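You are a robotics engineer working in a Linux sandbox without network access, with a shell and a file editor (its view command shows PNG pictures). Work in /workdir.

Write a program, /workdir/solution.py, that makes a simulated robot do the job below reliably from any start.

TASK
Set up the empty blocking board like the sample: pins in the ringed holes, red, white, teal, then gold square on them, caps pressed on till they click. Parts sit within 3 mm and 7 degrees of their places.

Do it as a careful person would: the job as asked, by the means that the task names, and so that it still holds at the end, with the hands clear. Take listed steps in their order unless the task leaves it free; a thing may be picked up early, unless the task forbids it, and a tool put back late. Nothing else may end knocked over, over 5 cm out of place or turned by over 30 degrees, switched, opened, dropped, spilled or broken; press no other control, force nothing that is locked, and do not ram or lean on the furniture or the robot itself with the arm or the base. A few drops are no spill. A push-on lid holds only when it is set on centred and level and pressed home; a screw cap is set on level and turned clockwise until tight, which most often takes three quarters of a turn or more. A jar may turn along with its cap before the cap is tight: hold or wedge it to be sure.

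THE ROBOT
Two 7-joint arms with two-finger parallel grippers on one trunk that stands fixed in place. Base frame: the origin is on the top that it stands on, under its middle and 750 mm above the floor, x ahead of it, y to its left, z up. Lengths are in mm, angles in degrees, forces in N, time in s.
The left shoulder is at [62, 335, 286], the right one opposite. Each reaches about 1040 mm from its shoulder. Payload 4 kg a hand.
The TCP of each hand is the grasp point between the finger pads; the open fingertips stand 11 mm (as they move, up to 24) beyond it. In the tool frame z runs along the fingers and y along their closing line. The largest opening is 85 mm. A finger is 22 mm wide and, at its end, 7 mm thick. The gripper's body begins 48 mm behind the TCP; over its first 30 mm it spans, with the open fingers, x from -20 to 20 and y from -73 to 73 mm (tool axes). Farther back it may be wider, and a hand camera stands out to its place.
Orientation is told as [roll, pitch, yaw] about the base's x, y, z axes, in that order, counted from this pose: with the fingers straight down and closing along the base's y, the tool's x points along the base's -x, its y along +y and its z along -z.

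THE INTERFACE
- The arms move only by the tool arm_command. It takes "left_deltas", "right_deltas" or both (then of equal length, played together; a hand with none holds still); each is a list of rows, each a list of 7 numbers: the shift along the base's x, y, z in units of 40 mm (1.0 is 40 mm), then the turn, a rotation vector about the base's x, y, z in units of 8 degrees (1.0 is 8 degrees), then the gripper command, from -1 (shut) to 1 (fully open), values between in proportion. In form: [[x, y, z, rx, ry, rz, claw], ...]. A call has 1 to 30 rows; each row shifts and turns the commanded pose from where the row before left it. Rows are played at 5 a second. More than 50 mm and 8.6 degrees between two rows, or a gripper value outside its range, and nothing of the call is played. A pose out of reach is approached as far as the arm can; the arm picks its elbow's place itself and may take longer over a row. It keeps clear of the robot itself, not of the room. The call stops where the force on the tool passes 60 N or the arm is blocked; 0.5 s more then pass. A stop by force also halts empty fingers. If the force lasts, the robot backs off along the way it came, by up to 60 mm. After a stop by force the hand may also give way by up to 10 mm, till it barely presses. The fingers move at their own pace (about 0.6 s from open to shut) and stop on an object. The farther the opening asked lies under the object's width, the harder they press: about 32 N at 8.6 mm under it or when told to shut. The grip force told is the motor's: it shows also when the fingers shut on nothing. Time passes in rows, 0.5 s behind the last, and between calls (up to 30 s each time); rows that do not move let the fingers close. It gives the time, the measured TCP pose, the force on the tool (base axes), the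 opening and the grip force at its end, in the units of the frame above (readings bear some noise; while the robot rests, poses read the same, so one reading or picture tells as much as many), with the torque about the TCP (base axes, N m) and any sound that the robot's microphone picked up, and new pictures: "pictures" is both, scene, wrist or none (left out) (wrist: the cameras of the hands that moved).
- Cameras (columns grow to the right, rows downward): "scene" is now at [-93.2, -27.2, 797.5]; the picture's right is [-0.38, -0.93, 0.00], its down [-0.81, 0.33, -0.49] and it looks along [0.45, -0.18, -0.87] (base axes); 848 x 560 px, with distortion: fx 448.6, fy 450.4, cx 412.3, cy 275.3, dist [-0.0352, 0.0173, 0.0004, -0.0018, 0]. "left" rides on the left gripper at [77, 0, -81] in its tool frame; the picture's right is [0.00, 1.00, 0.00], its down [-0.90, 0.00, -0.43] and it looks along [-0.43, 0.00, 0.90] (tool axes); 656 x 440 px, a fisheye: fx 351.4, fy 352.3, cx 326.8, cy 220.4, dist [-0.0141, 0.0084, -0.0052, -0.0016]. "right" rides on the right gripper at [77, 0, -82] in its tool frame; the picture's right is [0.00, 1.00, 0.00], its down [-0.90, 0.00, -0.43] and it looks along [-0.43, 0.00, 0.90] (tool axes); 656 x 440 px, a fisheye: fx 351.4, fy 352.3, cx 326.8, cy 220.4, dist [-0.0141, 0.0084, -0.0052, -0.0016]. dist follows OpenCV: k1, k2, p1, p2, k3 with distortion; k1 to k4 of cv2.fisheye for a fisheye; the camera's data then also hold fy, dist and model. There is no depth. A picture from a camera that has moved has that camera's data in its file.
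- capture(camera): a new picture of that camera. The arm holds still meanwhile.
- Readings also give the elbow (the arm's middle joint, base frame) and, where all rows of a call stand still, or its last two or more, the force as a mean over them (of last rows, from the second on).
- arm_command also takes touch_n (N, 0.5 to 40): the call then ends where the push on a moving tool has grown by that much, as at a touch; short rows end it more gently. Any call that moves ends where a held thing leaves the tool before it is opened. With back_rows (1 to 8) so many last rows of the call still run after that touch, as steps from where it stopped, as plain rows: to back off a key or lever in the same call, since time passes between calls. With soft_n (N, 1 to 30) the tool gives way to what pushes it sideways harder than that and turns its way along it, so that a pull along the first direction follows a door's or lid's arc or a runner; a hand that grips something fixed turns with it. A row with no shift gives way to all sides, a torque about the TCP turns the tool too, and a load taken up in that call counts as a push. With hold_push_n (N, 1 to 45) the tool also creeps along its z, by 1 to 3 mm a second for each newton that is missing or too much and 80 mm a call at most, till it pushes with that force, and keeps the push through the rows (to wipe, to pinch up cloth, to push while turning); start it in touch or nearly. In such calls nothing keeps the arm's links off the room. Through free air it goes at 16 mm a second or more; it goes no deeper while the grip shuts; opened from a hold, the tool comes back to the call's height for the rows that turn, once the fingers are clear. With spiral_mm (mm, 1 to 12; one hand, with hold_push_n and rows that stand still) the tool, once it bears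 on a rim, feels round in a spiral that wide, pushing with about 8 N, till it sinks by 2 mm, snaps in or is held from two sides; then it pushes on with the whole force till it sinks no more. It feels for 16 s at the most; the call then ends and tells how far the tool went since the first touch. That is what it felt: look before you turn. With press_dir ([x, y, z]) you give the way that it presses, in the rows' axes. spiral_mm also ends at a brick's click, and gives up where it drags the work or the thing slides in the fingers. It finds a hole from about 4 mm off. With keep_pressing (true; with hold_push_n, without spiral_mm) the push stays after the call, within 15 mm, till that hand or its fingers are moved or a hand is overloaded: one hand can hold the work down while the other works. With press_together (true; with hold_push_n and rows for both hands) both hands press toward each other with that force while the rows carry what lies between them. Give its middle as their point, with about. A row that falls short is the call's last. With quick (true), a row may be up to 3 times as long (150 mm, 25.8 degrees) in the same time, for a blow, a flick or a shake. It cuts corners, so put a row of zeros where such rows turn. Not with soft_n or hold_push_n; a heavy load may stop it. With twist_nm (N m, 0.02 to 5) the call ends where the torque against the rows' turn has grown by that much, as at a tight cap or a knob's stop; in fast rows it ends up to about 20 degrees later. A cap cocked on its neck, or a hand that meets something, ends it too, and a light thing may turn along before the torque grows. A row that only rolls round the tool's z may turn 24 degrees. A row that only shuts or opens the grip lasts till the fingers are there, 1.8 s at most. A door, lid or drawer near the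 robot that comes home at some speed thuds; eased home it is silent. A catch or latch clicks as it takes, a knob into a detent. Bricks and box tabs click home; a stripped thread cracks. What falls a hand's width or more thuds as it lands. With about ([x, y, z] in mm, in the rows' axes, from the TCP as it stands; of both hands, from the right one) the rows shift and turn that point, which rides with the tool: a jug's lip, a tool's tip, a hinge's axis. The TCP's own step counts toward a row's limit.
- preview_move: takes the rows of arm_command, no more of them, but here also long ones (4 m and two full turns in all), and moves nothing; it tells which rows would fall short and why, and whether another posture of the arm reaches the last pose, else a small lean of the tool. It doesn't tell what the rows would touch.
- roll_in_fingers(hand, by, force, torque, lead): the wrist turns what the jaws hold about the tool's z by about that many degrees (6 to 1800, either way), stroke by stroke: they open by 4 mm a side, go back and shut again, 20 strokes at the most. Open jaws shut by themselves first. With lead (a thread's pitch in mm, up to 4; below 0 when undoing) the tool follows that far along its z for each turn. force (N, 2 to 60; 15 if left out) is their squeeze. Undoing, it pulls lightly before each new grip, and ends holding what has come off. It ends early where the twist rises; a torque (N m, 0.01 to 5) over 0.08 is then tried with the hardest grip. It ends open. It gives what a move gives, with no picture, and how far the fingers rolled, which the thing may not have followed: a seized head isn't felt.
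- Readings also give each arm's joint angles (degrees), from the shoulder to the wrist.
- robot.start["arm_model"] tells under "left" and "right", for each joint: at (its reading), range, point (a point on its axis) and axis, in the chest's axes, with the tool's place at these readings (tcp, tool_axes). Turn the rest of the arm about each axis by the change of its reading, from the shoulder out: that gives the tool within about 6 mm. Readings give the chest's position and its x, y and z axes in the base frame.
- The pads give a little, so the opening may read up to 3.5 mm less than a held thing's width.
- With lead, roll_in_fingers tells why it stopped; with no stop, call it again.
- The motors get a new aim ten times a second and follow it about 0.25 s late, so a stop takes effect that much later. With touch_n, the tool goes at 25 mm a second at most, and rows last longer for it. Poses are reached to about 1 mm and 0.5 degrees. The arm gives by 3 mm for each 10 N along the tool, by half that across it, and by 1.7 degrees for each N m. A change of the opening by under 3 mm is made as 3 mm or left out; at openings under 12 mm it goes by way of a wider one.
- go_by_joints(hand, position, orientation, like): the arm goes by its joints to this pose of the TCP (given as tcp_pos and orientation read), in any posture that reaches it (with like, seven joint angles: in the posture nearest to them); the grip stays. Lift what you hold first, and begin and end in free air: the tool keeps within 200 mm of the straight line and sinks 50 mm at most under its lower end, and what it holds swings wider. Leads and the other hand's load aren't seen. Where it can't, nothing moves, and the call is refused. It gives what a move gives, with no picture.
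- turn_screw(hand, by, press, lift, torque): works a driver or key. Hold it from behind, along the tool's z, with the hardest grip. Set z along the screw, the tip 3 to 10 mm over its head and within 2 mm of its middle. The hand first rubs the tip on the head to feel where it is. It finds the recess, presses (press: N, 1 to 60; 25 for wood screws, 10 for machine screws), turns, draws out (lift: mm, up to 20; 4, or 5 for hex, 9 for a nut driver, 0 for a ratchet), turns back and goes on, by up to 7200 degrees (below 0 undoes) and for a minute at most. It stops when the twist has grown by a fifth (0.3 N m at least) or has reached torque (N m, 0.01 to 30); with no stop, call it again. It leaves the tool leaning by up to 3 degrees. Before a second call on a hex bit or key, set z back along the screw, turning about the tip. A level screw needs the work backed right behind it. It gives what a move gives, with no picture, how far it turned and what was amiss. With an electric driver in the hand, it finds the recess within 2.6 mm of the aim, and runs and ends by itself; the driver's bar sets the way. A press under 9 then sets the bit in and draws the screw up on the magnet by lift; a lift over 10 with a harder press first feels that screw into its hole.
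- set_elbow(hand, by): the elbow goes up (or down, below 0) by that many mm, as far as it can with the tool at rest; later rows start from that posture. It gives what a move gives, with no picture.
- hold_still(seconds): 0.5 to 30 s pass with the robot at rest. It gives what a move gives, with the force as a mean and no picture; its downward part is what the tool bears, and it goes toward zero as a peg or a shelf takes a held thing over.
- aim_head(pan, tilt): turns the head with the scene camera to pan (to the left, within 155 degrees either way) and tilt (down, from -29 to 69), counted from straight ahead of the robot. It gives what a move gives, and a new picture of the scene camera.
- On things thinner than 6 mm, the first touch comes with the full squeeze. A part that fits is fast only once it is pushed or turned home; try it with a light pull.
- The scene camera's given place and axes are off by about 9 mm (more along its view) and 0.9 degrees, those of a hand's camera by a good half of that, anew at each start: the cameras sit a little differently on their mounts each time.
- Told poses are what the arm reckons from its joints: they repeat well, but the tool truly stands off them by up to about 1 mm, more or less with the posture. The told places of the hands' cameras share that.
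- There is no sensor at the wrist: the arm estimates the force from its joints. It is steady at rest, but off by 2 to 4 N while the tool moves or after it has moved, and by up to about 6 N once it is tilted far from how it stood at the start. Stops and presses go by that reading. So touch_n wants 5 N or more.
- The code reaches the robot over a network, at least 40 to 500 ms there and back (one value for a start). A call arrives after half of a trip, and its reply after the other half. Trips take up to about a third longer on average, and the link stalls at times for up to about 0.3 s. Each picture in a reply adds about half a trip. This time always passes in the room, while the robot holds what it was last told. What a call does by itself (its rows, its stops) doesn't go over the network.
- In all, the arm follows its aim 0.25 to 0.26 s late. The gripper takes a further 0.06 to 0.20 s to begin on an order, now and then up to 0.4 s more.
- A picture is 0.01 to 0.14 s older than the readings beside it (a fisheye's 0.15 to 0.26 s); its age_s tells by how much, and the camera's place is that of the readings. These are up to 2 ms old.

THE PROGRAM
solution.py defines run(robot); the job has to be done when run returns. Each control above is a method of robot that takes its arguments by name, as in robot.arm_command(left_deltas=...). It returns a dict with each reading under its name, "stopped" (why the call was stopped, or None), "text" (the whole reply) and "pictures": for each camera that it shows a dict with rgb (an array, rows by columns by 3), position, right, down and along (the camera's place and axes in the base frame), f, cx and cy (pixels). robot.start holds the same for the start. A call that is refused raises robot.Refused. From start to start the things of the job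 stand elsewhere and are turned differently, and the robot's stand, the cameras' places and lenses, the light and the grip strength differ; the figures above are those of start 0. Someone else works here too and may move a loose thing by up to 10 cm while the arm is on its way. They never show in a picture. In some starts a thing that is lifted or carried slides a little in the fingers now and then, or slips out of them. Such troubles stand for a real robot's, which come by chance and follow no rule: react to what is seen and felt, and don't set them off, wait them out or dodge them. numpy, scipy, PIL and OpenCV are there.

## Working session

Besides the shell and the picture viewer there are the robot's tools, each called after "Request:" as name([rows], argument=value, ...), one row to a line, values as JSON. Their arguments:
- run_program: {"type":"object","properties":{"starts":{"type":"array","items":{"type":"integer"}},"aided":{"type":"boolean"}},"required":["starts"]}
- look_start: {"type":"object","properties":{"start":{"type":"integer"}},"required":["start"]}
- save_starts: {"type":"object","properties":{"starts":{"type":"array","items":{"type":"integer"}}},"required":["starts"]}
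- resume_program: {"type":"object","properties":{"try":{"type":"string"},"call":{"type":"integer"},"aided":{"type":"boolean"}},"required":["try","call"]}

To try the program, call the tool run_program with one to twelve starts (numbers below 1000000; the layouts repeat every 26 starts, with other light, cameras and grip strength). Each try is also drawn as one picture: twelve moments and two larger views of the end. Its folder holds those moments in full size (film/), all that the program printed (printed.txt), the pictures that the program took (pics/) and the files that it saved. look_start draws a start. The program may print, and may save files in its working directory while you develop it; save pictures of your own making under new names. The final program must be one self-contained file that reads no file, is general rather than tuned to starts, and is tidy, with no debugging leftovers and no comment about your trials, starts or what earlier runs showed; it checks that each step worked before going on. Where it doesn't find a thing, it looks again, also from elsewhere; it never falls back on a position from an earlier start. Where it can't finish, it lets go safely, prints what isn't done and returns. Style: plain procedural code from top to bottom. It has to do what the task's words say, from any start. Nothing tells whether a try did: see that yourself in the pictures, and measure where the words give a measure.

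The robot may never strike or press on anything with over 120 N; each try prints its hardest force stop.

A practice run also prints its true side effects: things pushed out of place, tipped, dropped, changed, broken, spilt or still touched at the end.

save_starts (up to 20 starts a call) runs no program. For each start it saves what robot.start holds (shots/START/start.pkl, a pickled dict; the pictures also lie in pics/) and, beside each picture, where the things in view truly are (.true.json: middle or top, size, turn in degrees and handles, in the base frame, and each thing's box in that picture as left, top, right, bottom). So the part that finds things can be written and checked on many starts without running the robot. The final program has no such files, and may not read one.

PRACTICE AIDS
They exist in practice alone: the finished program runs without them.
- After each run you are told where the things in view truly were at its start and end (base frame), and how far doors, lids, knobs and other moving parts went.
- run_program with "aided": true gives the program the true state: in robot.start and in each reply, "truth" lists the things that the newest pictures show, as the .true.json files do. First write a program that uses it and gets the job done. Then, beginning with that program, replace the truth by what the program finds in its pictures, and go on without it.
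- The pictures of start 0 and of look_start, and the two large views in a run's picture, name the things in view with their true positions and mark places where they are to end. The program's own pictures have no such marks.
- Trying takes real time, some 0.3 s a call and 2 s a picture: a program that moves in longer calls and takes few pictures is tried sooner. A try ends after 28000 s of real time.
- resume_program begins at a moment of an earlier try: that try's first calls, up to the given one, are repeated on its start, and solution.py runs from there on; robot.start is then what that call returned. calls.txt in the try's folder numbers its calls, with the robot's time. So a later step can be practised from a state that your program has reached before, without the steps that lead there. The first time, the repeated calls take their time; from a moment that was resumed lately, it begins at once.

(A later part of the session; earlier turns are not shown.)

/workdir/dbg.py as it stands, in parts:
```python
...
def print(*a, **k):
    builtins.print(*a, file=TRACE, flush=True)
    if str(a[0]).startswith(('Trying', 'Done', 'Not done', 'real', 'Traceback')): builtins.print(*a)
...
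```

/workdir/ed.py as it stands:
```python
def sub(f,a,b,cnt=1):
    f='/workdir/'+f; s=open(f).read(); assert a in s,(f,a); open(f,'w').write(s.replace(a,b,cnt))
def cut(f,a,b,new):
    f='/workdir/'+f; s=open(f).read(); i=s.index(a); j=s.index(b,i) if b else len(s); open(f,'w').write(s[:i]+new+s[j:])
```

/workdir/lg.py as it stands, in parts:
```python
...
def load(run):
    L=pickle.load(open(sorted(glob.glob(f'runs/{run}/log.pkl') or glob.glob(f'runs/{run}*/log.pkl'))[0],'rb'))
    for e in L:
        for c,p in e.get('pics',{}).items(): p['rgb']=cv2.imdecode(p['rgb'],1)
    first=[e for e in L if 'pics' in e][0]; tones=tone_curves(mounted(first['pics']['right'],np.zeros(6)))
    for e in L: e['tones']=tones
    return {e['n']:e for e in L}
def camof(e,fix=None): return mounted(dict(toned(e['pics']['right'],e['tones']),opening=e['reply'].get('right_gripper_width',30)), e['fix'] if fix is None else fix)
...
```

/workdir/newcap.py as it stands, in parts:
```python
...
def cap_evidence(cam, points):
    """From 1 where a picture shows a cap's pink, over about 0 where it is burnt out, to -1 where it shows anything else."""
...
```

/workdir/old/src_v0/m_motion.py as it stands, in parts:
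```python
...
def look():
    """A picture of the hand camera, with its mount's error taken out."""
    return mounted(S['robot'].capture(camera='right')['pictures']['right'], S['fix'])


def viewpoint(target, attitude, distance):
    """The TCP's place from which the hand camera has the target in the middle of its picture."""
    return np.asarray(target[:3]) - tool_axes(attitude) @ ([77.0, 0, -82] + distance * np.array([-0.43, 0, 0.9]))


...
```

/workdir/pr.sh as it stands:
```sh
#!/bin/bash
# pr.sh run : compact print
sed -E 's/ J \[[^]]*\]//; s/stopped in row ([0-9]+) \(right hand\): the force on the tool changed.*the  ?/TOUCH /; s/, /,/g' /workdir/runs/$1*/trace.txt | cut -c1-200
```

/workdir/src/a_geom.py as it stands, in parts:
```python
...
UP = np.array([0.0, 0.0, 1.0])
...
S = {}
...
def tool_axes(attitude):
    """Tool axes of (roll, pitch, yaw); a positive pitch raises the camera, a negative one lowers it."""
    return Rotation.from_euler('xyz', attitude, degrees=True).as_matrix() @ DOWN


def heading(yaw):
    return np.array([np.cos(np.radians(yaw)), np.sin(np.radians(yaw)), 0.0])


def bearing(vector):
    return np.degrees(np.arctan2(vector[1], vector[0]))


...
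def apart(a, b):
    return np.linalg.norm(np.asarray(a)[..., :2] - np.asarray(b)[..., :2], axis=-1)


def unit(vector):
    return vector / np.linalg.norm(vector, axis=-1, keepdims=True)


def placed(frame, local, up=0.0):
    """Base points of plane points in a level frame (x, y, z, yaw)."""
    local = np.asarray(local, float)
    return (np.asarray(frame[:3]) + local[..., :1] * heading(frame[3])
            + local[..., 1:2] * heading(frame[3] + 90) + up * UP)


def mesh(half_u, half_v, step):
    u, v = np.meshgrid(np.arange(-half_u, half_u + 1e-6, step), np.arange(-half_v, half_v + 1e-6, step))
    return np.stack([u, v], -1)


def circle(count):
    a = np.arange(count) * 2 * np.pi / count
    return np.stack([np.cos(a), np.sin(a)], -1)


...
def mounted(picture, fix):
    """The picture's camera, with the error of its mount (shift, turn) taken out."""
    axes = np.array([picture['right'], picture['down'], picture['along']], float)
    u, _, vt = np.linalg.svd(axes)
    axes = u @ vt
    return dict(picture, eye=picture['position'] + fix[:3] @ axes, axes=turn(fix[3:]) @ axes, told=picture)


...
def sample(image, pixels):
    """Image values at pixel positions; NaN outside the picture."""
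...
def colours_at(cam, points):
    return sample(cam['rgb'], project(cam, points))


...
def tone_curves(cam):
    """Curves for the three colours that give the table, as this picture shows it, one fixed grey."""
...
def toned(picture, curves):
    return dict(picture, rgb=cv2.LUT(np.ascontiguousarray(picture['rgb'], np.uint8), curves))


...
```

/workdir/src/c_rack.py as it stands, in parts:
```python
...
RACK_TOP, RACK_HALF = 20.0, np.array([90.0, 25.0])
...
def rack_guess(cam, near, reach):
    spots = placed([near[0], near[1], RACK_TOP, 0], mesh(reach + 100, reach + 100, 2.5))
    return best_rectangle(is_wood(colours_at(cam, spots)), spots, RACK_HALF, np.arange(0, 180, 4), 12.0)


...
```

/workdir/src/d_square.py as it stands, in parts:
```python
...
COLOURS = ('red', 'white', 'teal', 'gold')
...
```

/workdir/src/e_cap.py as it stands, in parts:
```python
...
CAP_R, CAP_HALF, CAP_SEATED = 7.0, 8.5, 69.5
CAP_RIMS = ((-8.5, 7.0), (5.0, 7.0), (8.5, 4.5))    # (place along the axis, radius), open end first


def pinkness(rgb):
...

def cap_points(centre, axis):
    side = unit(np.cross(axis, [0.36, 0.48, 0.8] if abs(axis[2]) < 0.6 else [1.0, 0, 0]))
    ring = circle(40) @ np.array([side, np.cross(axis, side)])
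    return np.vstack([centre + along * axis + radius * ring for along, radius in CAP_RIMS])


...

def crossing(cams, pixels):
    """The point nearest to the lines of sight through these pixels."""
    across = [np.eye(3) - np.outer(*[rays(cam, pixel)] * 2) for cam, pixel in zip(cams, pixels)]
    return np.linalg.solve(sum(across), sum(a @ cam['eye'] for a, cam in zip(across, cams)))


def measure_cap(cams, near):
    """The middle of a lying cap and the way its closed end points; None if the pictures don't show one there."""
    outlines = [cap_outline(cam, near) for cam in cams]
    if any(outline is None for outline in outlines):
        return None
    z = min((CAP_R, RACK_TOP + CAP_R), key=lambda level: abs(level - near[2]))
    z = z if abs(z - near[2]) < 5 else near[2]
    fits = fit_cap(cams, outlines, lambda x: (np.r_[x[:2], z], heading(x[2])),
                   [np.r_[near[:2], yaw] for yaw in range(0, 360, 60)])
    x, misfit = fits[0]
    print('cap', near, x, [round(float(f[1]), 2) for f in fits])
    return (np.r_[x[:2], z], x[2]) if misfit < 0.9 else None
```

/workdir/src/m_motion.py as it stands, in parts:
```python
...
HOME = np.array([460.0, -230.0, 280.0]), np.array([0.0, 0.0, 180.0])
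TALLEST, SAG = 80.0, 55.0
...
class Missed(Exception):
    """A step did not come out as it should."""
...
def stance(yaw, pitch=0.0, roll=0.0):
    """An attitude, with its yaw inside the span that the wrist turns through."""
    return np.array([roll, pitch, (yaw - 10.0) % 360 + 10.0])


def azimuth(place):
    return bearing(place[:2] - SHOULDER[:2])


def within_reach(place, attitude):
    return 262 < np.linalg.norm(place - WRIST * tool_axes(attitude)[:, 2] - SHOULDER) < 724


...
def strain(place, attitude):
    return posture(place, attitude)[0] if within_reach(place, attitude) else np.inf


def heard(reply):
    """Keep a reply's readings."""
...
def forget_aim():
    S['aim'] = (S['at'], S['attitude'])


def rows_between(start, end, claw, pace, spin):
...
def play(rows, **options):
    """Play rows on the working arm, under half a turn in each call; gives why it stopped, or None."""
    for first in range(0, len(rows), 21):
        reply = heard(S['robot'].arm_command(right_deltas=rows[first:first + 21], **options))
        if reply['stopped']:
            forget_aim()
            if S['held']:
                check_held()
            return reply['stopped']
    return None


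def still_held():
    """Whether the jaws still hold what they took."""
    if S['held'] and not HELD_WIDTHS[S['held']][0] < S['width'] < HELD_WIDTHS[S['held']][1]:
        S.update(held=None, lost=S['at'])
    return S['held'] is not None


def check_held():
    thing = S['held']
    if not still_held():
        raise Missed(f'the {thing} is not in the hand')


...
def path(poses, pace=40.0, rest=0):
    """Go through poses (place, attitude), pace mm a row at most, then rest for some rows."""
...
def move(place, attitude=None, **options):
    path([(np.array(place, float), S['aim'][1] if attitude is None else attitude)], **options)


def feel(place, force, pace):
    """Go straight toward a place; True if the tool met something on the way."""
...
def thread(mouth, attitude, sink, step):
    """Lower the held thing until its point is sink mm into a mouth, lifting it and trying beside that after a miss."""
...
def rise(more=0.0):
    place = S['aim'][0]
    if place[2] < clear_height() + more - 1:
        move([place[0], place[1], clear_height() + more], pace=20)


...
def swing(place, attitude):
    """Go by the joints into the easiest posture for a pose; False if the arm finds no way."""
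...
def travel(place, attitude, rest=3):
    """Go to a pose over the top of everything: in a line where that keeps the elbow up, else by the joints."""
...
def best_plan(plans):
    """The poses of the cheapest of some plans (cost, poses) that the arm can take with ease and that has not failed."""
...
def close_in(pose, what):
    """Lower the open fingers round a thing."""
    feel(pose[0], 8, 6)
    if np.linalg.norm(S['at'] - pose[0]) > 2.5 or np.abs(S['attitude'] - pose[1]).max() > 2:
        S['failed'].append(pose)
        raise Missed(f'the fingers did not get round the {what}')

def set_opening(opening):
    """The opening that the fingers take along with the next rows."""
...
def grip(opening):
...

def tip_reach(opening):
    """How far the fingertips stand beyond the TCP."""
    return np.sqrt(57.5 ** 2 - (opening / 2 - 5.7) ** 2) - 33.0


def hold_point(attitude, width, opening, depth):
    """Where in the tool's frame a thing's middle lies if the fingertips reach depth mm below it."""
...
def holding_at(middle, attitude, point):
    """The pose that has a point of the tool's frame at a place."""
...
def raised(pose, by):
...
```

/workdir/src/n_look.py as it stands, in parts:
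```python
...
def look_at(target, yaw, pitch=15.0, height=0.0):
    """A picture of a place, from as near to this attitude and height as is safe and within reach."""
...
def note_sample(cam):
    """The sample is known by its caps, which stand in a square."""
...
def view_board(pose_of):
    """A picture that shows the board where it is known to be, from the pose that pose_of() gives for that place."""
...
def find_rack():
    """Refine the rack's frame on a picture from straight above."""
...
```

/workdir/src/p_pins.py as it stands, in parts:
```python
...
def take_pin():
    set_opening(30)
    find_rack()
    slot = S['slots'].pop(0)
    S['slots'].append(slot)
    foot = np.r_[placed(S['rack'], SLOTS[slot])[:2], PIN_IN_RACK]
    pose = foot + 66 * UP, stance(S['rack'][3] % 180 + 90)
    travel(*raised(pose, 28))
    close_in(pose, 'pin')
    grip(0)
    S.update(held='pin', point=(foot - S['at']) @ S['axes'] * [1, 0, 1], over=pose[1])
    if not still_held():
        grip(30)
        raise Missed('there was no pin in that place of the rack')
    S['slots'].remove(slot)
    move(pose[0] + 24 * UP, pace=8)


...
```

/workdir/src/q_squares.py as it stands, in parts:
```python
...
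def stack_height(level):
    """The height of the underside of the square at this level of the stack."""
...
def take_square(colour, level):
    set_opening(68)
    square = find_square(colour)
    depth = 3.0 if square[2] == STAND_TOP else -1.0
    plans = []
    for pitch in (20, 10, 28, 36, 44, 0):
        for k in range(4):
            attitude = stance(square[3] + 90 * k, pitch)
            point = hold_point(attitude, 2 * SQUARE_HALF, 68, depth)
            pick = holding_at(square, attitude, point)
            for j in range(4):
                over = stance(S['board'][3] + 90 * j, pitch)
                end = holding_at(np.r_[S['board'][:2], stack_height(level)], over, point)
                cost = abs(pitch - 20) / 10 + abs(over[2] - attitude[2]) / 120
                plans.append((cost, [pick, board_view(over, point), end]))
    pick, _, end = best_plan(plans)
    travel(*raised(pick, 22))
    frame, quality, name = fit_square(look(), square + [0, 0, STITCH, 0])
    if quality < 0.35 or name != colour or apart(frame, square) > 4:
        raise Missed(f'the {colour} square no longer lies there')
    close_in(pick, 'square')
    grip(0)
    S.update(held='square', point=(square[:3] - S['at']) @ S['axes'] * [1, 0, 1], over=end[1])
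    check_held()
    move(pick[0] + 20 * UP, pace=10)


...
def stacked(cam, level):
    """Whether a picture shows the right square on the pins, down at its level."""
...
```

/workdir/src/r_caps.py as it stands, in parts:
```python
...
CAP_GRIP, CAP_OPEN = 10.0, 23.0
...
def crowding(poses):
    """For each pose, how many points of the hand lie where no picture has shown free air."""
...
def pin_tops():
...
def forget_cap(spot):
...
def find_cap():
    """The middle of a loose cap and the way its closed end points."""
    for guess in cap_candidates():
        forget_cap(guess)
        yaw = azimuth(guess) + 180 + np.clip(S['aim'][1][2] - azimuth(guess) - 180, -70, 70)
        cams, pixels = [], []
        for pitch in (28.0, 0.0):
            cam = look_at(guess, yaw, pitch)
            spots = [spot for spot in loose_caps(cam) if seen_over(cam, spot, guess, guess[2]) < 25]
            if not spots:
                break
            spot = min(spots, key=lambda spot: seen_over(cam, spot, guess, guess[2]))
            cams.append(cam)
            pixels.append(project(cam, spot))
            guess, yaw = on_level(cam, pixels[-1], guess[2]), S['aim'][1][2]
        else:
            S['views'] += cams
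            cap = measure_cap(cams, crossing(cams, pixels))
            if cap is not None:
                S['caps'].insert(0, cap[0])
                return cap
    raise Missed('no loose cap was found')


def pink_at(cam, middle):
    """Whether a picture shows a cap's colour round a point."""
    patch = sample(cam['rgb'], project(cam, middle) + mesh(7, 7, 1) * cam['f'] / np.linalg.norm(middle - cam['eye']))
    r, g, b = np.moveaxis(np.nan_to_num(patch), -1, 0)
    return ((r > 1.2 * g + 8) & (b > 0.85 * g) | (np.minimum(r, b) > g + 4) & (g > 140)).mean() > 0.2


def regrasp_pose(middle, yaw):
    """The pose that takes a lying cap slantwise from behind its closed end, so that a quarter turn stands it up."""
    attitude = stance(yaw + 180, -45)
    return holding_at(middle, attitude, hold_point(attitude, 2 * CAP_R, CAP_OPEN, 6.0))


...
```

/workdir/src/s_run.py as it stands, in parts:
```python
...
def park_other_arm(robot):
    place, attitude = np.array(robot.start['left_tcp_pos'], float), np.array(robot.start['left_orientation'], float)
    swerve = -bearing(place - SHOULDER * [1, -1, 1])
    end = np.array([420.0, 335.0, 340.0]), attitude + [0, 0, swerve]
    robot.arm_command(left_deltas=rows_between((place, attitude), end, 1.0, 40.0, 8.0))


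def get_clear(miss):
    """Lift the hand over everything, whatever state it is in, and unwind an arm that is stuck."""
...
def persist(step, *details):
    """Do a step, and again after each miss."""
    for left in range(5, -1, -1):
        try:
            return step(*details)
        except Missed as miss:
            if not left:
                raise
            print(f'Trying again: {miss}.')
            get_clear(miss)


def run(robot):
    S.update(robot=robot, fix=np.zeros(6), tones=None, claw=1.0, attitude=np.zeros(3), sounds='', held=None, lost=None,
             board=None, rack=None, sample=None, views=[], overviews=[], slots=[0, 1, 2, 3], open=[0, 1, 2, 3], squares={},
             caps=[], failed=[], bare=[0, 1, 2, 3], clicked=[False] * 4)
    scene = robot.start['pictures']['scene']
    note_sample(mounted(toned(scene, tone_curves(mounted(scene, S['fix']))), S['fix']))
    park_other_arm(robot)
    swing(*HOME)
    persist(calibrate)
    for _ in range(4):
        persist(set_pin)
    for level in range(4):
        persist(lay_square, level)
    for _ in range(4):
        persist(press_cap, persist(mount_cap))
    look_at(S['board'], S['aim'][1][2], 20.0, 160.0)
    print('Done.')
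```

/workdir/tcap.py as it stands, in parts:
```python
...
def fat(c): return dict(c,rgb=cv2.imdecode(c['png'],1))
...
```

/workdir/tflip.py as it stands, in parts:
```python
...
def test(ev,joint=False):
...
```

```bash
cd /workdir; cat > /tmp/p.py <<'E'
from ed import *
cut('src/e_cap.py','def cap_points(','def crossing(','''def cap_evidence(rgb):
    """From 1 where a patch shows a cap's pink, over about 0 where it is burnt out, to -1 where it shows anything else."""
    r, g, b = np.moveaxis(cv2.GaussianBlur(np.nan_to_num(rgb), (0, 0), 0.8), -1, 0) + 1
    no_glow = np.maximum(r - 0.6 * ndimage.maximum_filter(r * (b > 0.96 * g), 13), r - 2.2 * g - 10)
    pink = np.minimum.reduce([(r - 1.12 * g - 14) / 8, (b - 0.96 * g) / 4, (b - 0.3 * r) / 4, no_glow / 10])
    gloss = np.minimum((g - 150) / 20, (b / g - 0.96) / 0.1)
    return np.clip(np.maximum(pink, gloss), -1, 1).astype(np.float32)


def cap_silhouette(cam, middle, axis):
    """What a cap hides of a patch of the level plane through its middle."""
    side = unit(np.cross(axis, [0.6, 0.0, 0.8]))
    ring = circle(40) @ np.array([side, np.cross(axis, side)])
    lines = np.vstack([middle + along * axis + radius * ring for along, radius in CAP_RIMS]) - cam['eye']
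    flat = (cam['eye'] + lines * (middle[2] - cam['eye'][2]) / lines[:, 2:] - middle)[:, :2] / CAP_STEP + CAP_PATCH
    patch = np.zeros((2 * CAP_PATCH + 1,) * 2, np.uint8)
    hull = cv2.convexHull(np.round(16 * flat).astype(np.int32))
    return cv2.fillConvexPoly(patch, hull, 255, cv2.LINE_AA, 4).astype(np.float32) / 255


def match_cap(cams, near, axes, reach):
    """The middle, within reach on its level, and the axis with which a cap fits the pictures best; and how well, up to 1."""
    half = reach + CAP_PATCH * CAP_STEP
    spots = placed([*near, 0], mesh(half, half, CAP_STEP))
    evidence = [cap_evidence(colours_at(cam, spots)) for cam in cams]
    spots = spots[CAP_PATCH:-CAP_PATCH, CAP_PATCH:-CAP_PATCH]
    fits = []
    for axis in axes:
        shapes = [cap_silhouette(cam, near, axis) for cam in cams]
        area = CAP_STEP ** 2 * sum(cv2.matchTemplate(seen, shape, cv2.TM_CCORR) for seen, shape in zip(evidence, shapes))
        score = area - 0.03 * apart(spots, near) ** 2
        at = np.unravel_index(score.argmax(), score.shape)
        fits.append((score[at], spots[at], axis, area[at] / CAP_STEP ** 2 / np.sum(shapes)))
    return max(fits, key=lambda fit: fit[0])[1:]


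def measure_cap(cams, near, yaws, reach):
    """The middle of a cap that lies in one of some ways or stands, and the way to its closed end; None if none shows."""
    middle, axis, share = match_cap(cams, near, [heading(yaw) for yaw in yaws] + [UP] * (len(cams) > 1), reach)
    if not axis[2]:
        middle, axis, share = match_cap(cams, middle, [heading(bearing(axis) + k) for k in range(-6, 7, 2)], 2)
    print('cap', near, middle, bearing(axis), axis[2], share)
    return (middle, axis) if share > 0.3 else None


def shows_hole(cam, middle):
    """Whether a picture shows a hole in the upper end of an upright cap."""
    face = np.r_[middle + CAP_HALF * UP, 0]
    inner, outer = [np.median(colours_at(cam, placed(face, radius * circle(16)))[:, 0]) for radius in (1.5, 5.0)]
    return inner < 0.7 * outer


''')
cut('src/e_cap.py','\n\ndef measure_cap(cams, near):',None,'')
sub('src/e_cap.py','open end first\n','open end first\nCAP_STEP, CAP_PATCH = 0.25, 60    # mm a point, and points from the middle to the edge, of a patch round a cap\n')
E
PYTHONPATH=. python3 /tmp/p.py; tail -12 src/e_cap.py
cat > theld.py <<'E'
from tcap import *
old=dict(globals()); exec(open('old/e_cap_v4.py').read(),old)
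rows=[]
for i,e in enumerate(E):
    if not e['held']: continue
    cam=fat(e['cam']); mid=e['mid']; f=-heading(e['yaw']); B=np.array([f,np.cross(UP,f)]).T
    o=old['cap_outline'](cam,mid); x,mis=old['fit_cap']([cam],[o],lambda x:(np.r_[x[:2],mid[2]],UP),[mid[:2]])[0]
    m,_,q=match_cap([cam],mid,[UP],9)
    face=np.r_[m+CAP_HALF*UP,0]; inner,outer=[np.median(colours_at(cam,placed(face,r*circle(16)))[:,0]) for r in (1.5,5.0)]
    d=(m-np.r_[x[:2],mid[2]])@B; t=(m-e['t']['centre'])@B
    rows.append((*d,*t,q,inner/outer))
    if np.abs(d).max()>0.6 or inner/outer<0.95 or q<0.6: print(i,e['run'],d,t,'q %.2f mis %.2f hole %.2f'%(q,mis,inner/outer),(m-mid)@B)
rows=np.array(rows); print(rows.mean(0),rows.std(0),rows.min(0))
E
python3 theld.py
```

```text
def shows_hole(cam, middle):
    """Whether a picture shows a hole in the upper end of an upright cap."""
    face = np.r_[middle + CAP_HALF * UP, 0]
    inner, outer = [np.median(colours_at(cam, placed(face, radius * circle(16)))[:, 0]) for radius in (1.5, 5.0)]
    return inner < 0.7 * outer


def crossing(cams, pixels):
    """The point nearest to the lines of sight through these pixels."""
    across = [np.eye(3) - np.outer(*[rays(cam, pixel)] * 2) for cam, pixel in zip(cams, pixels)]
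    return np.linalg.solve(sum(across), sum(a @ cam['eye'] for a, cam in zip(across, cams)))
1 015_start0 [-0.09  0.09] [0.58 0.33] q 0.53 mis 0.25 hole 1.50 [-0.21  0.13]
3 015_start0 [-0.21  0.28] [0.12 0.37] q 0.50 mis 0.21 hole 1.61 [-0.09  0.34]
5 015_start0 [-0.03  0.14] [0.56 0.39] q 0.48 mis 0.18 hole 1.47 [-0.99  0.3 ]
7 015_start0 [-0.08  0.23] [0.16 1.25] q 0.50 mis 0.19 hole 1.48 [0.26 0.43]
9 015_start12 [-1.98  0.63] [-0.08  1.27] q 0.49 mis 0.98 hole 1.09 [0.41 0.95]
11 015_start12 [-1.8   0.73] [0.35 1.74] q 0.42 mis 0.94 hole 1.14 [0.87 1.54]
13 015_start12 [-1.77  0.57] [0.71 1.03] q 0.45 mis 0.97 hole 1.12 [0.61 0.8 ]
15 015_start12 [-1.92  0.62] [0.63 1.22] q 0.40 mis 0.97 hole 1.07 [0.56 1.15]
20 015_start5 [-1.65 -1.13] [ 1.45 -0.78] q 0.38 mis 1.15 hole 1.08 [ 0.63 -0.82]
22 015_start5 [-1.64 -1.11] [ 1.78 -1.44] q 0.34 mis 1.11 hole 1.03 [ 0.28 -0.86]
30 015_start6 [0.03 0.23] [-1.12 -0.41] q 0.56 mis 0.16 hole 1.22 [-1.66 -0.61]
34 015_start6 [0.1  0.08] [-0.79 -0.25] q 0.51 mis 0.30 hole 1.31 [-3.   -0.54]
46 016_start103 [ 0.19 -0.46] [ 0.6  -2.24] q 0.16 mis 0.65 hole 1.42 [ 0.14 -1.41]
48 016_start103 [-0.89  0.09] [-0.02 -2.07] q 0.17 mis 0.57 hole 2.13 [-2.   -1.28]
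50 016_start103 [-0.67 -0.08] [-0.18 -2.12] q 0.23 mis 0.42 hole 1.65 [-0.4  -1.29]
52 016_start103 [-0.73 -0.12] [ 0.14 -1.97] q 0.18 mis 0.42 hole 1.91 [-0.75 -1.32]
54 016_start107 [-0.23 -0.19] [-1.91  0.36] q 0.58 mis 0.19 hole 1.24 [-1.18  0.49]
56 016_start107 [-0.13 -0.15] [-1.3  0.3] q 0.55 mis 0.20 hole 1.11 [-0.97  0.35]
58 016_start107 [-0.28  0.18] [-1.13  0.56] q 0.44 mis 0.24 hole 1.59 [-2.84  0.69]
60 016_start107 [-0.55  0.16] [-1.6   0.48] q 0.34 mis 0.18 hole 2.15 [-3.4   0.76]
62 016_start108 [-1.08  0.3 ] [-0.52 -1.62] q 0.47 mis 0.60 hole 1.32 [-2.34 -0.87]
64 016_start108 [-1.17  1.07] [-0.22 -2.19] q 0.31 mis 1.07 hole 1.61 [-1.15 -1.34]
66 016_start108 [-0.68  0.29] [ 0.26 -1.44] q 0.39 mis 0.53 hole 1.31 [-1.23 -0.99]
68 016_start108 [-0.38  0.37] [-0.37 -0.9 ] q 0.44 mis 0.48 hole 1.25 [-0.75 -0.71]
70 016_start111 [-0.36  0.3 ] [-0.17  0.52] q 0.50 mis 0.35 hole 1.35 [-0.41  0.8 ]
72 016_start111 [0.04 0.31] [-0.14  0.5 ] q 0.59 mis 0.31 hole 1.34 [-0.53  0.58]
74 016_start111 [-0.39  0.31] [ 0.05 -0.26] q 0.36 mis 0.35 hole 1.64 [-1.    0.27]
76 016_start111 [-0.43  0.07] [-0.52  0.58] q 0.49 mis 0.20 hole 1.30 [-0.54  0.58]
78 016_start113 [-0.47 -0.22] [ 0.66 -0.74] q 0.27 mis 0.24 hole 1.87 [-0.16 -0.19]
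80 016_start113 [-0.39  0.04] [0.7  0.02] q 0.28 mis 0.27 hole 1.77 [0.52 0.21]
82 016_start113 [-0.58  0.02] [ 0.73 -0.31] q 0.27 mis 0.25 hole 1.91 [-0.35 -0.02]
84 016_start113 [-0.46 -0.26] [ 0.53 -0.89] q 0.17 mis 0.28 hole 2.09 [ 0.38 -0.33]
86 016_start114 [0.02 0.06] [-0.7  -0.59] q 0.34 mis 0.27 hole 1.58 [-0.59 -0.52]
88 016_start114 [0.08 0.12] [-0.7  -0.99] q 0.41 mis 0.26 hole 1.66 [-1.06 -0.83]
90 016_start114 [-0.05 -0.13] [-0.89 -1.17] q 0.43 mis 0.29 hole 1.49 [-1.31 -1.26]
92 016_start114 [-0.14  0.03] [-0.3  -0.99] q 0.49 mis 0.23 hole 1.45 [-1.15 -0.49]
94 016_start115 [-0.27  0.11] [ 0.43 -0.01] q 0.45 mis 0.32 hole 1.30 [-1.35 -0.  ]
96 016_start115 [ 0.23 -0.21] [-0.12 -1.26] q 0.55 mis 0.69 hole 1.32 [-0.93 -0.97]
102 016_start116 [-0.08 -0.2 ] [-0.26  0.03] q 0.40 mis 0.30 hole 1.38 [-0.6   0.45]
104 016_start116 [-0.33 -0.02] [-0.63  0.56] q 0.31 mis 0.36 hole 1.46 [-0.44  0.65]
106 016_start116 [-0.72  1.06] [0.16 0.67] q 0.31 mis 1.14 hole 1.59 [-0.55  0.11]
108 016_start116 [-0.45 -0.01] [-0.65  0.53] q 0.29 mis 0.26 hole 1.35 [-1.15  0.56]
110 016_start117 [-0.19 -0.06] [-1.2  -0.48] q 0.41 mis 0.34 hole 1.39 [-0.1  -0.78]
112 016_start117 [-0.19  0.04] [-0.68 -0.57] q 0.55 mis 0.30 hole 1.24 [ 0.34 -0.44]
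114 016_start117 [-0.02 -0.15] [-0.94 -1.34] q 0.56 mis 0.37 hole 1.39 [-1.33 -1.03]
116 016_start117 [-0.34  0.03] [-1.69 -0.88] q 0.45 mis 0.40 hole 1.31 [-1.22 -0.8 ]
122 018_start209 [-0.12  0.04] [0.16 1.23] q 0.52 mis 0.22 hole 0.30 [-0.95  0.4 ]
123 018_start209 [0.01 0.2 ] [0.86 0.93] q 0.58 mis 0.30 hole 0.29 [-0.2   0.15]
124 018_start209 [0.15 0.08] [-0.18  0.75] q 0.58 mis 0.28 hole 0.28 [0. 0.]
125 018_start209 [0.07 0.01] [0.4  0.29] q 0.59 mis 0.29 hole 0.28 [0.5  0.25]
126 018_start209 [0.02 0.08] [0.62 0.69] q 0.60 mis 0.28 hole 0.31 [0. 0.]
127 018_start209 [0.02 0.12] [-0.21  0.54] q 0.60 mis 0.27 hole 0.30 [-0.2   0.15]
131 018_start210 [-0.07  0.36] [-0.28  0.86] q 0.51 mis 0.20 hole 1.29 [-1.39  0.56]
135 018_start210 [-0.36  0.3 ] [-0.4  0.9] q 0.51 mis 0.21 hole 1.15 [-2.18  0.6 ]
137 018_start216 [-0.18 -0.  ] [-0.34 -0.26] q 0.50 mis 0.29 hole 1.22 [-1.22 -0.28]
139 018_start216 [-0.36 -0.14] [-0.96 -0.99] q 0.42 mis 0.38 hole 1.18 [-0.46 -0.92]
141 018_start216 [-0.79  0.18] [-0.73 -0.28] q 0.38 mis 0.57 hole 1.17 [-1.03 -0.44]
143 018_start216 [-0.35 -0.23] [-0.53 -1.35] q 0.46 mis 0.20 hole 1.16 [-0.3  -0.73]
145 018_start222 [-0.09 -0.08] [-0.61  0.28] q 0.56 mis 0.21 hole 1.24 [0.33 0.38]
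147 018_start222 [-0.09 -0.22] [-0.58  0.36] q 0.51 mis 0.37 hole 1.26 [-0.19  0.16]
149 018_start222 [-0.19 -0.21] [-0.49 -0.33] q 0.46 mis 0.50 hole 1.39 [-0.33 -0.38]
151 018_start222 [-0.31  0.17] [-0.9   0.13] q 0.60 mis 0.37 hole 1.16 [-1.11  0.63]
153 018_start223 [-0.12  0.05] [-0.79 -0.11] q 0.39 mis 0.29 hole 1.18 [-1.09  0.24]
155 018_start223 [-0.03 -0.15] [-0.24 -0.39] q 0.41 mis 0.26 hole 1.26 [-0.9   0.08]
157 018_start223 [-0.07 -0.01] [ 0.1  -0.14] q 0.39 mis 0.34 hole 1.25 [-0.55  0.12]
159 018_start223 [ 0.08 -0.25] [-0.46 -0.8 ] q 0.40 mis 0.34 hole 1.13 [-1.21 -0.31]
161 018_start224 [-0.32  0.29] [-0.12  1.05] q 0.54 mis 0.19 hole 1.29 [0.2  1.01]
163 018_start224 [-0.23  0.25] [0.26 0.96] q 0.50 mis 0.18 hole 1.30 [0.43 0.9 ]
165 018_start224 [-0.34  0.09] [0.02 1.11] q 0.58 mis 0.19 hole 1.32 [0.44 0.34]
167 018_start224 [-0.3   0.08] [-0.1   0.63] q 0.50 mis 0.20 hole 1.33 [-0.57  0.55]
169 018_start225 [-0.48  0.16] [-0.53 -0.04] q 0.45 mis 0.30 hole 1.12 [-1.2  -0.34]
171 018_start225 [-0.61 -0.01] [-1.2  -0.16] q 0.38 mis 0.32 hole 1.29 [-1.6  -0.03]
173 018_start225 [-0.56  0.33] [-1.65 -0.25] q 0.38 mis 0.34 hole 1.21 [-1.4  -0.18]
175 018_start225 [-0.75  0.02] [-1.38 -0.48] q 0.39 mis 0.39 hole 1.12 [-1.91 -0.42]
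177 018_start226 [-0.34 -0.01] [-1.65  0.11] q 0.41 mis 0.31 hole 1.20 [-1.46  0.42]
179 018_start226 [0.43 0.24] [0.04 0.06] q 0.32 mis 0.61 hole 1.15 [-0.12  0.33]
181 018_start226 [ 0.1 -0.2] [-0.41 -0.35] q 0.34 mis 0.40 hole 1.37 [-0.56 -0.01]
183 018_start226 [-0.06 -0.03] [-0.48 -0.73] q 0.15 mis 0.43 hole 1.36 [-1.56 -0.37]
193 018_start228 [-0.82 -0.14] [0.43 0.72] q 0.15 mis 0.40 hole 1.67 [-0.57  0.49]
195 018_start228 [-0.5   0.33] [-0.18  1.44] q 0.29 mis 0.32 hole 1.48 [-0.97  1.17]
197 018_start228 [-0.02  0.38] [0.32 1.07] q 0.09 mis 0.40 hole 1.58 [-0.59  0.84]
199 018_start228 [-0.4  -0.01] [0.56 0.79] q 0.31 mis 0.29 hole 1.39 [-0.59  0.84]
201 018_start229 [-0.15 -0.04] [-0.51 -1.71] q 0.55 mis 0.29 hole 1.28 [-1.55 -1.36]
203 018_start229 [-0.12 -0.2 ] [-0.59 -2.2 ] q 0.49 mis 0.31 hole 1.34 [-1.89 -1.43]
205 018_start229 [-0.36 -0.09] [-1.35 -1.31] q 0.55 mis 0.19 hole 1.41 [-0.99 -1.44]
207 018_start229 [-0.01  0.01] [-0.91 -0.96] q 0.48 mis 0.28 hole 1.34 [-0.85 -1.24]
209 018_start230 [ 0.5  -0.01] [0.78 0.13] q 0.51 mis 0.23 hole 1.30 [0. 0.]
[-0.32  0.06 -0.28 -0.08  0.46  1.29] [0.46 0.3  0.69 0.92 0.14 0.34] [-1.98 -1.13 -1.91 -2.24  0.09  0.28]
```

```bash
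cd /workdir; cat > tflip2.py <<'E'
import tflip
from tflip import *
old=dict(globals()); exec(open('old/e_cap_v4.py').read(),old)
exec(open('src/e_cap.py').read())
H=[]
for e in E:
    if e['held']:
        cam=fat(e['cam']); mid=e['mid']; f=-heading(e['yaw']); B=np.array([f,np.cross(UP,f)]).T
        o=old['cap_outline'](cam,mid); x,mis=old['fit_cap']([cam],[o],lambda x:(np.r_[x[:2],mid[2]],UP),[mid[:2]])[0]
        H.append((cam,mid,B,np.r_[x[:2],mid[2]],mis,e['t']['centre']))
def mk2(k,c,sat):
    def ev(rgb):
        r, g, b = np.moveaxis(cv2.GaussianBlur(np.nan_to_num(rgb), (0, 0), 0.8), -1, 0) + 1
        no_glow = np.maximum(r +c - k * ndimage.maximum_filter(r * (b > 0.96 * g), 13), r - sat * g - 10)
        pink = np.minimum.reduce([(r - 1.12 * g - 14) / 8, (b - 0.96 * g) / 4, (b - 0.3 * r) / 4, no_glow / 10])
        gloss = np.minimum((g - 150) / 20, (b / g - 0.96) / 0.1)
        return np.clip(np.maximum(pink, gloss), -1, 1).astype(np.float32)
    return ev
for p in ((0.6,0,2.2),(0.75,38,2.2),(0.9,76,2.2),(0.6,0,1.8),(0.75,38,1.9)):
    cap_evidence=mk2(*p); rows=[]
    for cam,mid,B,o,mis,t in H:
        m,_,q=match_cap([cam],mid,[UP],9); rows.append((*((m-o)@B*(mis<0.4)),*((m-t)@B),q))
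    rows=np.array(rows); print(p,test(cap_evidence,True),rows.mean(0),rows.std(0),rows[:,4].min().round(2))
E
python3 tflip2.py
```

```text
(0.6, 0, 2.2) (np.int64(0), np.int64(0), [4.9, 6.8, 11.1], []) [-0.14  0.04 -0.28 -0.08  0.46] [0.2  0.15 0.69 0.92 0.14] 0.09
(0.75, 38, 2.2) (np.int64(0), np.int64(0), [3.2, 5.2, 11.3], []) [-0.16  0.01 -0.33 -0.1   0.59] [0.18 0.12 0.68 0.88 0.14] 0.24
(0.9, 76, 2.2) (np.int64(0), np.int64(0), [3.8, 5.8, 10.8], []) [-0.14 -0.   -0.3  -0.11  0.65] [0.18 0.11 0.66 0.86 0.13] 0.31
(0.6, 0, 1.8) (np.int64(0), np.int64(0), [4.2, 6.3, 11.2], []) [-0.13  0.04 -0.28 -0.07  0.54] [0.19 0.15 0.68 0.91 0.12] 0.18
(0.75, 38, 1.9) (np.int64(0), np.int64(0), [4.2, 5.5, 11.2], []) [-0.16  0.01 -0.32 -0.1   0.62] [0.18 0.12 0.68 0.88 0.13] 0.27
```

```bash
cd /workdir; grep -hE '^(left|press)' runs/016_start10[13]*/trace.txt runs/018_start22[249]*/trace.txt | sed -E 's/([0-9]\.[0-9])[0-9]+/\1/g' | tr '\n' ';'; echo; ./pr.sh 018_start229 | sed -n '/^left/,+8p' | head -12; grep -hE '^left' runs/01[68]*/trace.txt | awk '{printf "%.1f%s ", $2, ($3?"s":"")}'
```

```text
left -0.8 ;press 10 True -1.0 snap;left -3.0 ;press 10 True -0.9 ;press 20 False -3.0 snap;left -1.4 ;press 10 True -1.0 ;press 20 False -3.1 snap;left -1.0 ;press 10 True -1.0 ;press 20 True -2.3 snap;left 1.1 ;press 10 True -0.7 ;press 20 True -2.0 snap;left 1.0 ;press 10 True -0.6 snap;left 0.9 ;press 10 True -0.7 ;press 20 True -2.0 snap;left 1.8 ;press 10 True -0.7 ;press 20 False -2.7 snap;left 0.0 ;press 10 True -0.5 ;press 20 False -2.3 snap;left 0.7 ;press 10 True -0.5 ;press 20 False -2.4 snap;left 0.0 ;press 10 True -0.2 ;press 20 True -1.7 snap;left -0.4 ;press 10 True -0.3 snap;left -0.4 ;press 10 True 0.2 ;press 20 False -1.6 snap;left -0.0 ;press 10 True 0.1 ;press 20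 False -1.6 snap;left -0.0 ;press 10 True 0.2 ;press 20 False -1.5 snap;left -0.0 ;press 10 True 0.1 ;press 20 False -1.9 snap;left 0.2 ;press 10 True -0.2 ;press 20 True -1.7 snap;left -0.0 ;press 10 True -0.2 ;press 20 True -1.5 snap;left 0.4 ;press 10 True -0.2 ;press 20 False -2.2 snap;left 1.2 ;press 10 True -0.4 ;press 20 True -1.4 snap;
left 0.2625960699948564 
  #240 mount_cap/grip t 383.3 [395.7,-186.3,79.5] [0.4,44.9,125.2] F [1.5,-0.7,-4.1] w 23.2 0.1   
  #241 mount_cap/rise t 384.4 [395.6,-185.9,115.5] [0.3,44.8,125.1] F [2.1,-2.3,-3.5] w 23.2 0.0   
  #243 press_cap/travel t 387.0 [404.4,-202.1,112.1] [0.0,-0.2,124.6] F [-0.4,1.1,-0.7] w 0.0 19.4   
  #244 press_cap/feel t 390.4 [405.1,-201.2,102.0] [0.0,-0.2,124.6] F [0.1,-2.1,-1.0] w 0.0 15.3 TOUCH 
press 10 True -0.21678075529939633 
  #245 press_cap/feel t 393.2 [407.5,-200.6,100.5] [-0.6,0.0,124.6] F [-0.6,-0.4,1.3] w 0.0 19.6 TOUCH snap 
press 20 True -1.7167807552993963 snap
  #246 press_cap/rise t 394.1 [407.2,-200.6,114.1] [-0.7,0.0,124.6] F [0.6,-0.7,-1.1] w 0.0 19.4   
left -0.05855459384153505 
  #284 mount_cap/grip t 442.9 [360.2,-199.5,79.0] [-0.1,44.9,124.4] F [2.2,-3.3,-4.4] w 23.6 0.1   
  #285 mount_cap/rise t 444.0 [359.9,-199.0,115.1] [-0.2,44.7,124.4] F [3.0,-2.2,-5.1] w 23.6 0.0   
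-0.8 -3.0 -1.5 -1.0 1.2 1.0 0.9 1.9 -0.4 -0.9 1.3 1.3 -0.2 2.6 -0.4 0.8 -0.3 0.2 0.4 0.1 1.1 1.1 1.1 2.6 1.6 -0.0 -0.2 -0.7 0.7 0.3 -0.1 -0.1 -0.4 -0.1 -0.3 -0.4 0.7 -0.4 -0.9 -0.7 -0.4 -1.2 -1.3 -0.6 0.2 0.4 -0.8 -0.3 0.4 -0.4 0.1 0.8 0.0 -0.5 -0.2 -0.6 -0.6 -0.1 -0.4 -0.1 -0.1 -0.1 0.2 0.0 -0.5 -0.4 -1.4 -1.2 -1.3 0.3 -0.3 -0.6 -0.4 -0.4 -0.0 0.1 3.9 1.6 0.3 -0.1 0.4 1.2 1.4 
```

```bash
cd /workdir; cat > /tmp/p.py <<'E'
from ed import *
sub('src/e_cap.py',"np.maximum(r - 0.6 * ndimage.maximum_filter(r * (b > 0.96 * g), 13), r - 2.2 * g - 10)","np.maximum(r + 38 - 0.75 * ndimage.maximum_filter(r * (b > 0.96 * g), 13), r - 1.9 * g - 10)")
f='src/r_caps.py'
sub(f,'''    """The middle of a loose cap and the way its closed end points."""''','''    """The middle of a loose cap and the way to its closed end."""''')
sub(f,'''            cap = measure_cap(cams, crossing(cams, pixels))
''','''            near = crossing(cams, pixels)
            for floor in (0.0, RACK_TOP, stack_height(4)):
                if abs(near[2] - floor - CAP_R) < 9:
                    near[2] = floor + CAP_R
            cap = measure_cap(cams, near, range(0, 360, 10), 8)
''')
sub(f,".mean() > 0.2",".mean() > 0.15")
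cut(f,'def regrasp_pose(',None,'''def cap_pose(middle, attitude, depth):
    return holding_at(middle, attitude, hold_point(attitude, 2 * CAP_R, CAP_OPEN, depth))


def slant_pose(middle, yaw):
    """The pose that takes a lying cap slantwise from behind its closed end, so that a quarter turn stands it up."""
    return cap_pose(middle, stance(yaw + 180, -45), 6.0)


def way_on_rack():
    """The way that a cap on the rack should point, to leave room for the slanting hand."""
    rest = np.r_[S['rack'][:2], RACK_TOP + CAP_R]
    ways = azimuth(rest) + np.array([-110, -125, -95, -140, 110, 125, 95, 140])
    poses = [slant_pose(rest, way) for way in ways]
    return ways[np.argmin(crowding(poses) + 0.1 * np.arange(len(ways)) + [100 * (not within_reach(*p)) for p in poses])]


def roomiest(plans):
    counts = crowding([poses[0] for _, poses in plans])
    return best_plan([(cost + count, poses) for (cost, poses), count in zip(plans, counts)])


def grasp_cap(pose, middle, axis, laying):
    """Take a cap; laying is an attitude in which it can be laid down again."""
    travel(*raised(pose, 20))
    if not pink_at(look(), middle):
        raise Missed('the cap no longer lies there')
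    close_in(pose, 'cap')
    take('cap', CAP_GRIP, middle, laying)
    S['cap axis'] = unit(axis @ S['axes'] * [1, 0, 1])
    S['upright'] = (tool_axes(cap_attitude()) @ S['cap axis'])[2] > 0.95
    forget_cap(middle)
    move(pose[0] + 16 * UP, pace=8)


def take_lying(middle, axis):
    """Take a lying cap from above, so that it can be laid on the rack the right way round."""
    rest, way, plans = np.r_[S['rack'][:2], RACK_TOP + CAP_R], way_on_rack(), []
    for flip in (0, 180):
        for pitch in (0, 10, -10, 20, -20, 30, -30):
            for roll in (0, 5, -5, 10, -10):
                pick = cap_pose(middle - axis, stance(bearing(axis) + flip, pitch, roll), 5.7)
                end = cap_pose(rest - heading(way), stance(way + flip, pitch), 5.7)
                plans.append((abs(pitch) / 12 + abs(roll) / 4, [pick, raised(pick, 95), end]))
    pick, _, end = roomiest(plans)
    grasp_cap(pick, middle, axis, end[1])


def take_standing(middle):
    pick, = roomiest([(0.0, [cap_pose(middle, stance(yaw, 45), 5.7)]) for yaw in range(0, 360, 20)])
    grasp_cap(pick, middle, UP, stance(way_on_rack() + 180, -45))


def put_on_rack():
    """Lay the held cap on a free part of the rack. Gives its middle and the way to its closed end."""
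    for _ in range(3):
        rests = placed(S['rack'], [(0, 0), (-45, 0), (45, 0)], CAP_R)
        travel(*raised(holding_at(rests[0], S['over'], S['point']), 70))
        cam = look()
        check_held()
        score, frame = rack_guess(cam, S['rack'], 60)
        free = [rest for rest in rests if not any(pink_at(cam, spot) for spot in placed([*rest, 0], 9 * circle(4)))]
        if score > 0.4 and apart(frame, S['rack']) < 10 and free:
            end = holding_at(free[0], S['over'], S['point'])
            path([raised(end, 30), raised(end, 12)], pace=25)
            feel(end[0] - 2 * UP, 5, 2.5)
            release(CAP_OPEN)
            S['caps'].insert(0, free[0])
            move(S['aim'][0] + 22 * UP, pace=11)
            return free[0], S['axes'] @ S['cap axis']
        find_rack()
    raise Missed('there is no place on the rack for the cap')


def take_cap():
    """Get a cap into the hand so that it is upright in the attitude for mounting; a lying one goes by way of the rack."""
    if not still_held():
        set_opening(CAP_OPEN)
        middle, axis = find_cap()
        if axis[2]:
            take_standing(middle)
        else:
            take_lying(middle, axis)
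    for _ in range(3):
        if S['upright']:
            return
        middle, axis = put_on_rack()
        travel(*viewpoint(middle, stance(azimuth(middle) + 70, 15), 62.0))
        cam = look()
        S['views'].append(cam)
        cap = measure_cap([cam], middle, bearing(axis) + np.arange(-40, 41, 10), 14)
        if cap is None:
            raise Missed('the cap did not stay on the rack')
        pose = slant_pose(cap[0], bearing(cap[1]))
        if strain(*pose) < 0.9 and crowding([pose])[0] < 2:
            grasp_cap(pose, *cap, pose[1])
        else:
            take_lying(*cap)
    if not S['upright']:
        raise Missed('the cap does not lie the right way')


def cap_attitude():
    return stance(azimuth(S['board']) + 100, 45)


def mount_cap():
    """Set a cap on the bare pin that is farthest ahead of the hand."""
    take_cap()
    attitude = cap_attitude()
    forward = -heading(attitude[2])
    cam = view_board(lambda: holding_at(np.r_[(S['board'][:3] - 74 * forward)[:2], TALLEST + 24], attitude, S['point']))
    meant = S['at'] + S['axes'] @ S['point']
    middle, _, share = match_cap([cam], meant, [UP], 9)
    print('in hand', (middle - meant) @ np.array([forward, np.cross(UP, forward)]).T, share)
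    if share > 0.1:
        S['point'] = (middle - S['at']) @ S['axes']
    # If this attempt fails, the next one lays the cap down and takes it anew.
    S['upright'] = False
    if shows_hole(cam, middle):
        S['cap axis'] = -S['cap axis']
        raise Missed('the cap is upside down')
    corner = max(S['bare'], key=lambda k: pin_tops()[k] @ forward)
    mouth = pin_tops()[corner] + CAP_HALF * UP
    move(*holding_at(mouth + 22 * UP, attitude, S['point']))
    thread(mouth, attitude, 5, 1.3)
    feel(S['aim'][0] - 7 * UP, 5, 1.5)
    print('left', (S['at'] + S['axes'] @ S['point'])[2] - CAP_SEATED, S['sounds'])
    release(CAP_OPEN)
    S['bare'].remove(corner)
    if 'snap' not in S['sounds']:
        S['to press'].append(corner)
    rise()


def press_cap(corner):
    """Press a cap with the shut fingertips until it clicks."""
    set_opening(0)
    top = np.r_[pin_tops()[corner][:2], CAP_SEATED + CAP_HALF + tip_reach(0)]
    travel(top + 10 * UP, stance(cap_attitude()[2]), rest=1)
    S['sounds'] = ''
    for force in (10, 20, 32):
        touched = feel(top - (4 + 0.4 * force) * UP, force, 1.2)
        print('press', force, touched, S['at'][2] - top[2], S['sounds'])
        if 'snap' in S['sounds']:
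            S['to press'].remove(corner)
            rise()
            return
        if S['at'][2] < top[2] - 6:
            S['to press'].remove(corner)
            S['bare'].append(corner)
            raise Missed('the cap is no longer on its pin')
    raise Missed('the cap did not click')


def cap_pin():
    if not S['to press']:
        mount_cap()
    for corner in list(S['to press']):
        press_cap(corner)
''')
f='src/m_motion.py'
sub(f,'''def tip_reach(''','''def take(thing, opening, middle, over):
    """Shut the fingers on a thing, and note where its middle is in the hand and in what attitude it is to be set down."""
    grip(opening)
    S.update(held=thing, point=(middle - S['at']) @ S['axes'] * [1, 0, 1], over=over, origin=S['aim'])
    check_held()


def release(opening):
    check_held()
    grip(opening)
    S['held'] = None


def tip_reach(''')
f='src/p_pins.py'
sub(f,'''    grip(0)
    S.update(held='pin', point=(foot - S['at']) @ S['axes'] * [1, 0, 1], over=pose[1])
    if not still_held():
        grip(30)
        raise Missed('there was no pin in that place of the rack')
''','''    take('pin', 0, foot, pose[1])
''')
sub(f,'''    check_held()
    grip(20)
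    S['held'] = None
''','''    release(20)
''')
f='src/q_squares.py'
sub(f,'''    grip(0)
    S.update(held='square', point=(square[:3] - S['at']) @ S['axes'] * [1, 0, 1], over=end[1])
    check_held()
''','''    take('square', 0, square[:3], end[1])
''')
sub(f,'''    check_held()
    grip(66)
    S['held'] = None
''','''    release(66)
''')
f='src/s_run.py'
cut(f,'def run(robot):',None,'''def inspect():
    """What a last look from above does not find in its place."""
    cam = look_at(S['board'], S['aim'][1][2], 24.0, 130.0)
    amiss = ['a cap does not show on its pin' for top in pin_tops() if not pink_at(cam, top + CAP_HALF * UP)]
    return amiss + ['the top square does not show in its place'] * (not stacked(cam, 3))


def let_go():
    """Set what the hand holds down where it was taken, and lift the hand clear."""
    try:
        if still_held():
            place, attitude = S['origin']
            travel(place + 25 * UP, attitude)
            feel(place, 6, 3)
            release(S['width'] + 12)
        rise(SAG)
    except Missed as miss:
        get_clear(miss)


def run(robot):
    S.update({'robot': robot, 'fix': np.zeros(6), 'tones': None, 'claw': 1.0, 'attitude': np.zeros(3), 'sounds': '',
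              'held': None, 'lost': None, 'failed': [], 'views': [], 'overviews': [],
              'board': None, 'rack': None, 'sample': None, 'squares': {}, 'caps': [],
              'slots': [0, 1, 2, 3], 'open': [0, 1, 2, 3], 'bare': [0, 1, 2, 3], 'to press': []})
    scene = robot.start['pictures']['scene']
    note_sample(mounted(toned(scene, tone_curves(mounted(scene, S['fix']))), S['fix']))
    park_other_arm(robot)
    steps = [('finding the board', calibrate)]
    steps += [(f'pin {number}', set_pin) for number in (1, 2, 3, 4)]
    steps += [(f'the {colour} square', lay_square, level) for level, colour in enumerate(COLOURS)]
    steps += [(f'cap {number}', cap_pin) for number in (1, 2, 3, 4)]
    try:
        swing(*HOME)
        while steps:
            persist(*steps[0][1:])
            steps.pop(0)
        amiss = persist(inspect)
        print(f"Not done: {'; '.join(amiss)}." if amiss else 'Done: the board is set up like the sample.')
    except Missed as miss:
        print(f"Not done: {', '.join(step[0] for step in steps) or 'the last look'} ({miss}).")
        get_clear(miss)
        let_go()
''')
sub('src/s_run.py',"for left in range(5, -1, -1):","for left in range(7, -1, -1):")
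sub('src/s_run.py',"    robot.arm_command(left_deltas=rows_between((place, attitude), end, 1.0, 40.0, 8.0))","    heard(robot.arm_command(left_deltas=rows_between((place, attitude), end, 1.0, 40.0, 8.0)))\n    forget_aim()")
E
PYTHONPATH=. python3 /tmp/p.py; grep -n "heard(" src/*.py; python3 -c "
from lg import *
L=load('018_start229'); print(sorted(L[1]['reply'].keys()))
n=max(n for n in L if 'pics' in L[n]); e=L[n]; cam=camof(e); S['board']=e['state']['board']; print(stacked(cam,3),[pink_at(cam,t+CAP_HALF*UP) for t in pin_tops()])
"; ./mk.sh full.py
```

```text
src/m_motion.py:64:def heard(reply):
src/m_motion.py:102:        reply = heard(S['robot'].arm_command(right_deltas=rows[first:first + 21], **options))
src/m_motion.py:211:        reply = heard(S['robot'].go_by_joints(hand='right', position=place.tolist(), orientation=wrap(attitude).tolist(),
src/s_run.py:9:    heard(robot.arm_command(left_deltas=rows_between((place, attitude), end, 1.0, 40.0, 8.0)))
['chest axes', 'chest position', 'head pan, tilt', "left joints allow a turn about the tool's z of", 'left_elbow', 'left_force', 'left_grasp_force', 'left_gripper_width', 'left_joint angles', 'left_orientation', 'left_tcp_pos', 'left_wrist_torque', 'right_elbow', 'right_force', 'right_grasp_force', 'right_gripper_width', 'right_joint angles', 'right_orientation', 'right_tcp_pos', 'right_wrist_torque', 'stopped', 'text', 'time_s', 'truth']
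stack [ 0.24  0.46 -3.82  0.12] 0.608541359335903 gold
True [np.True_, np.True_, np.True_, np.True_]
```

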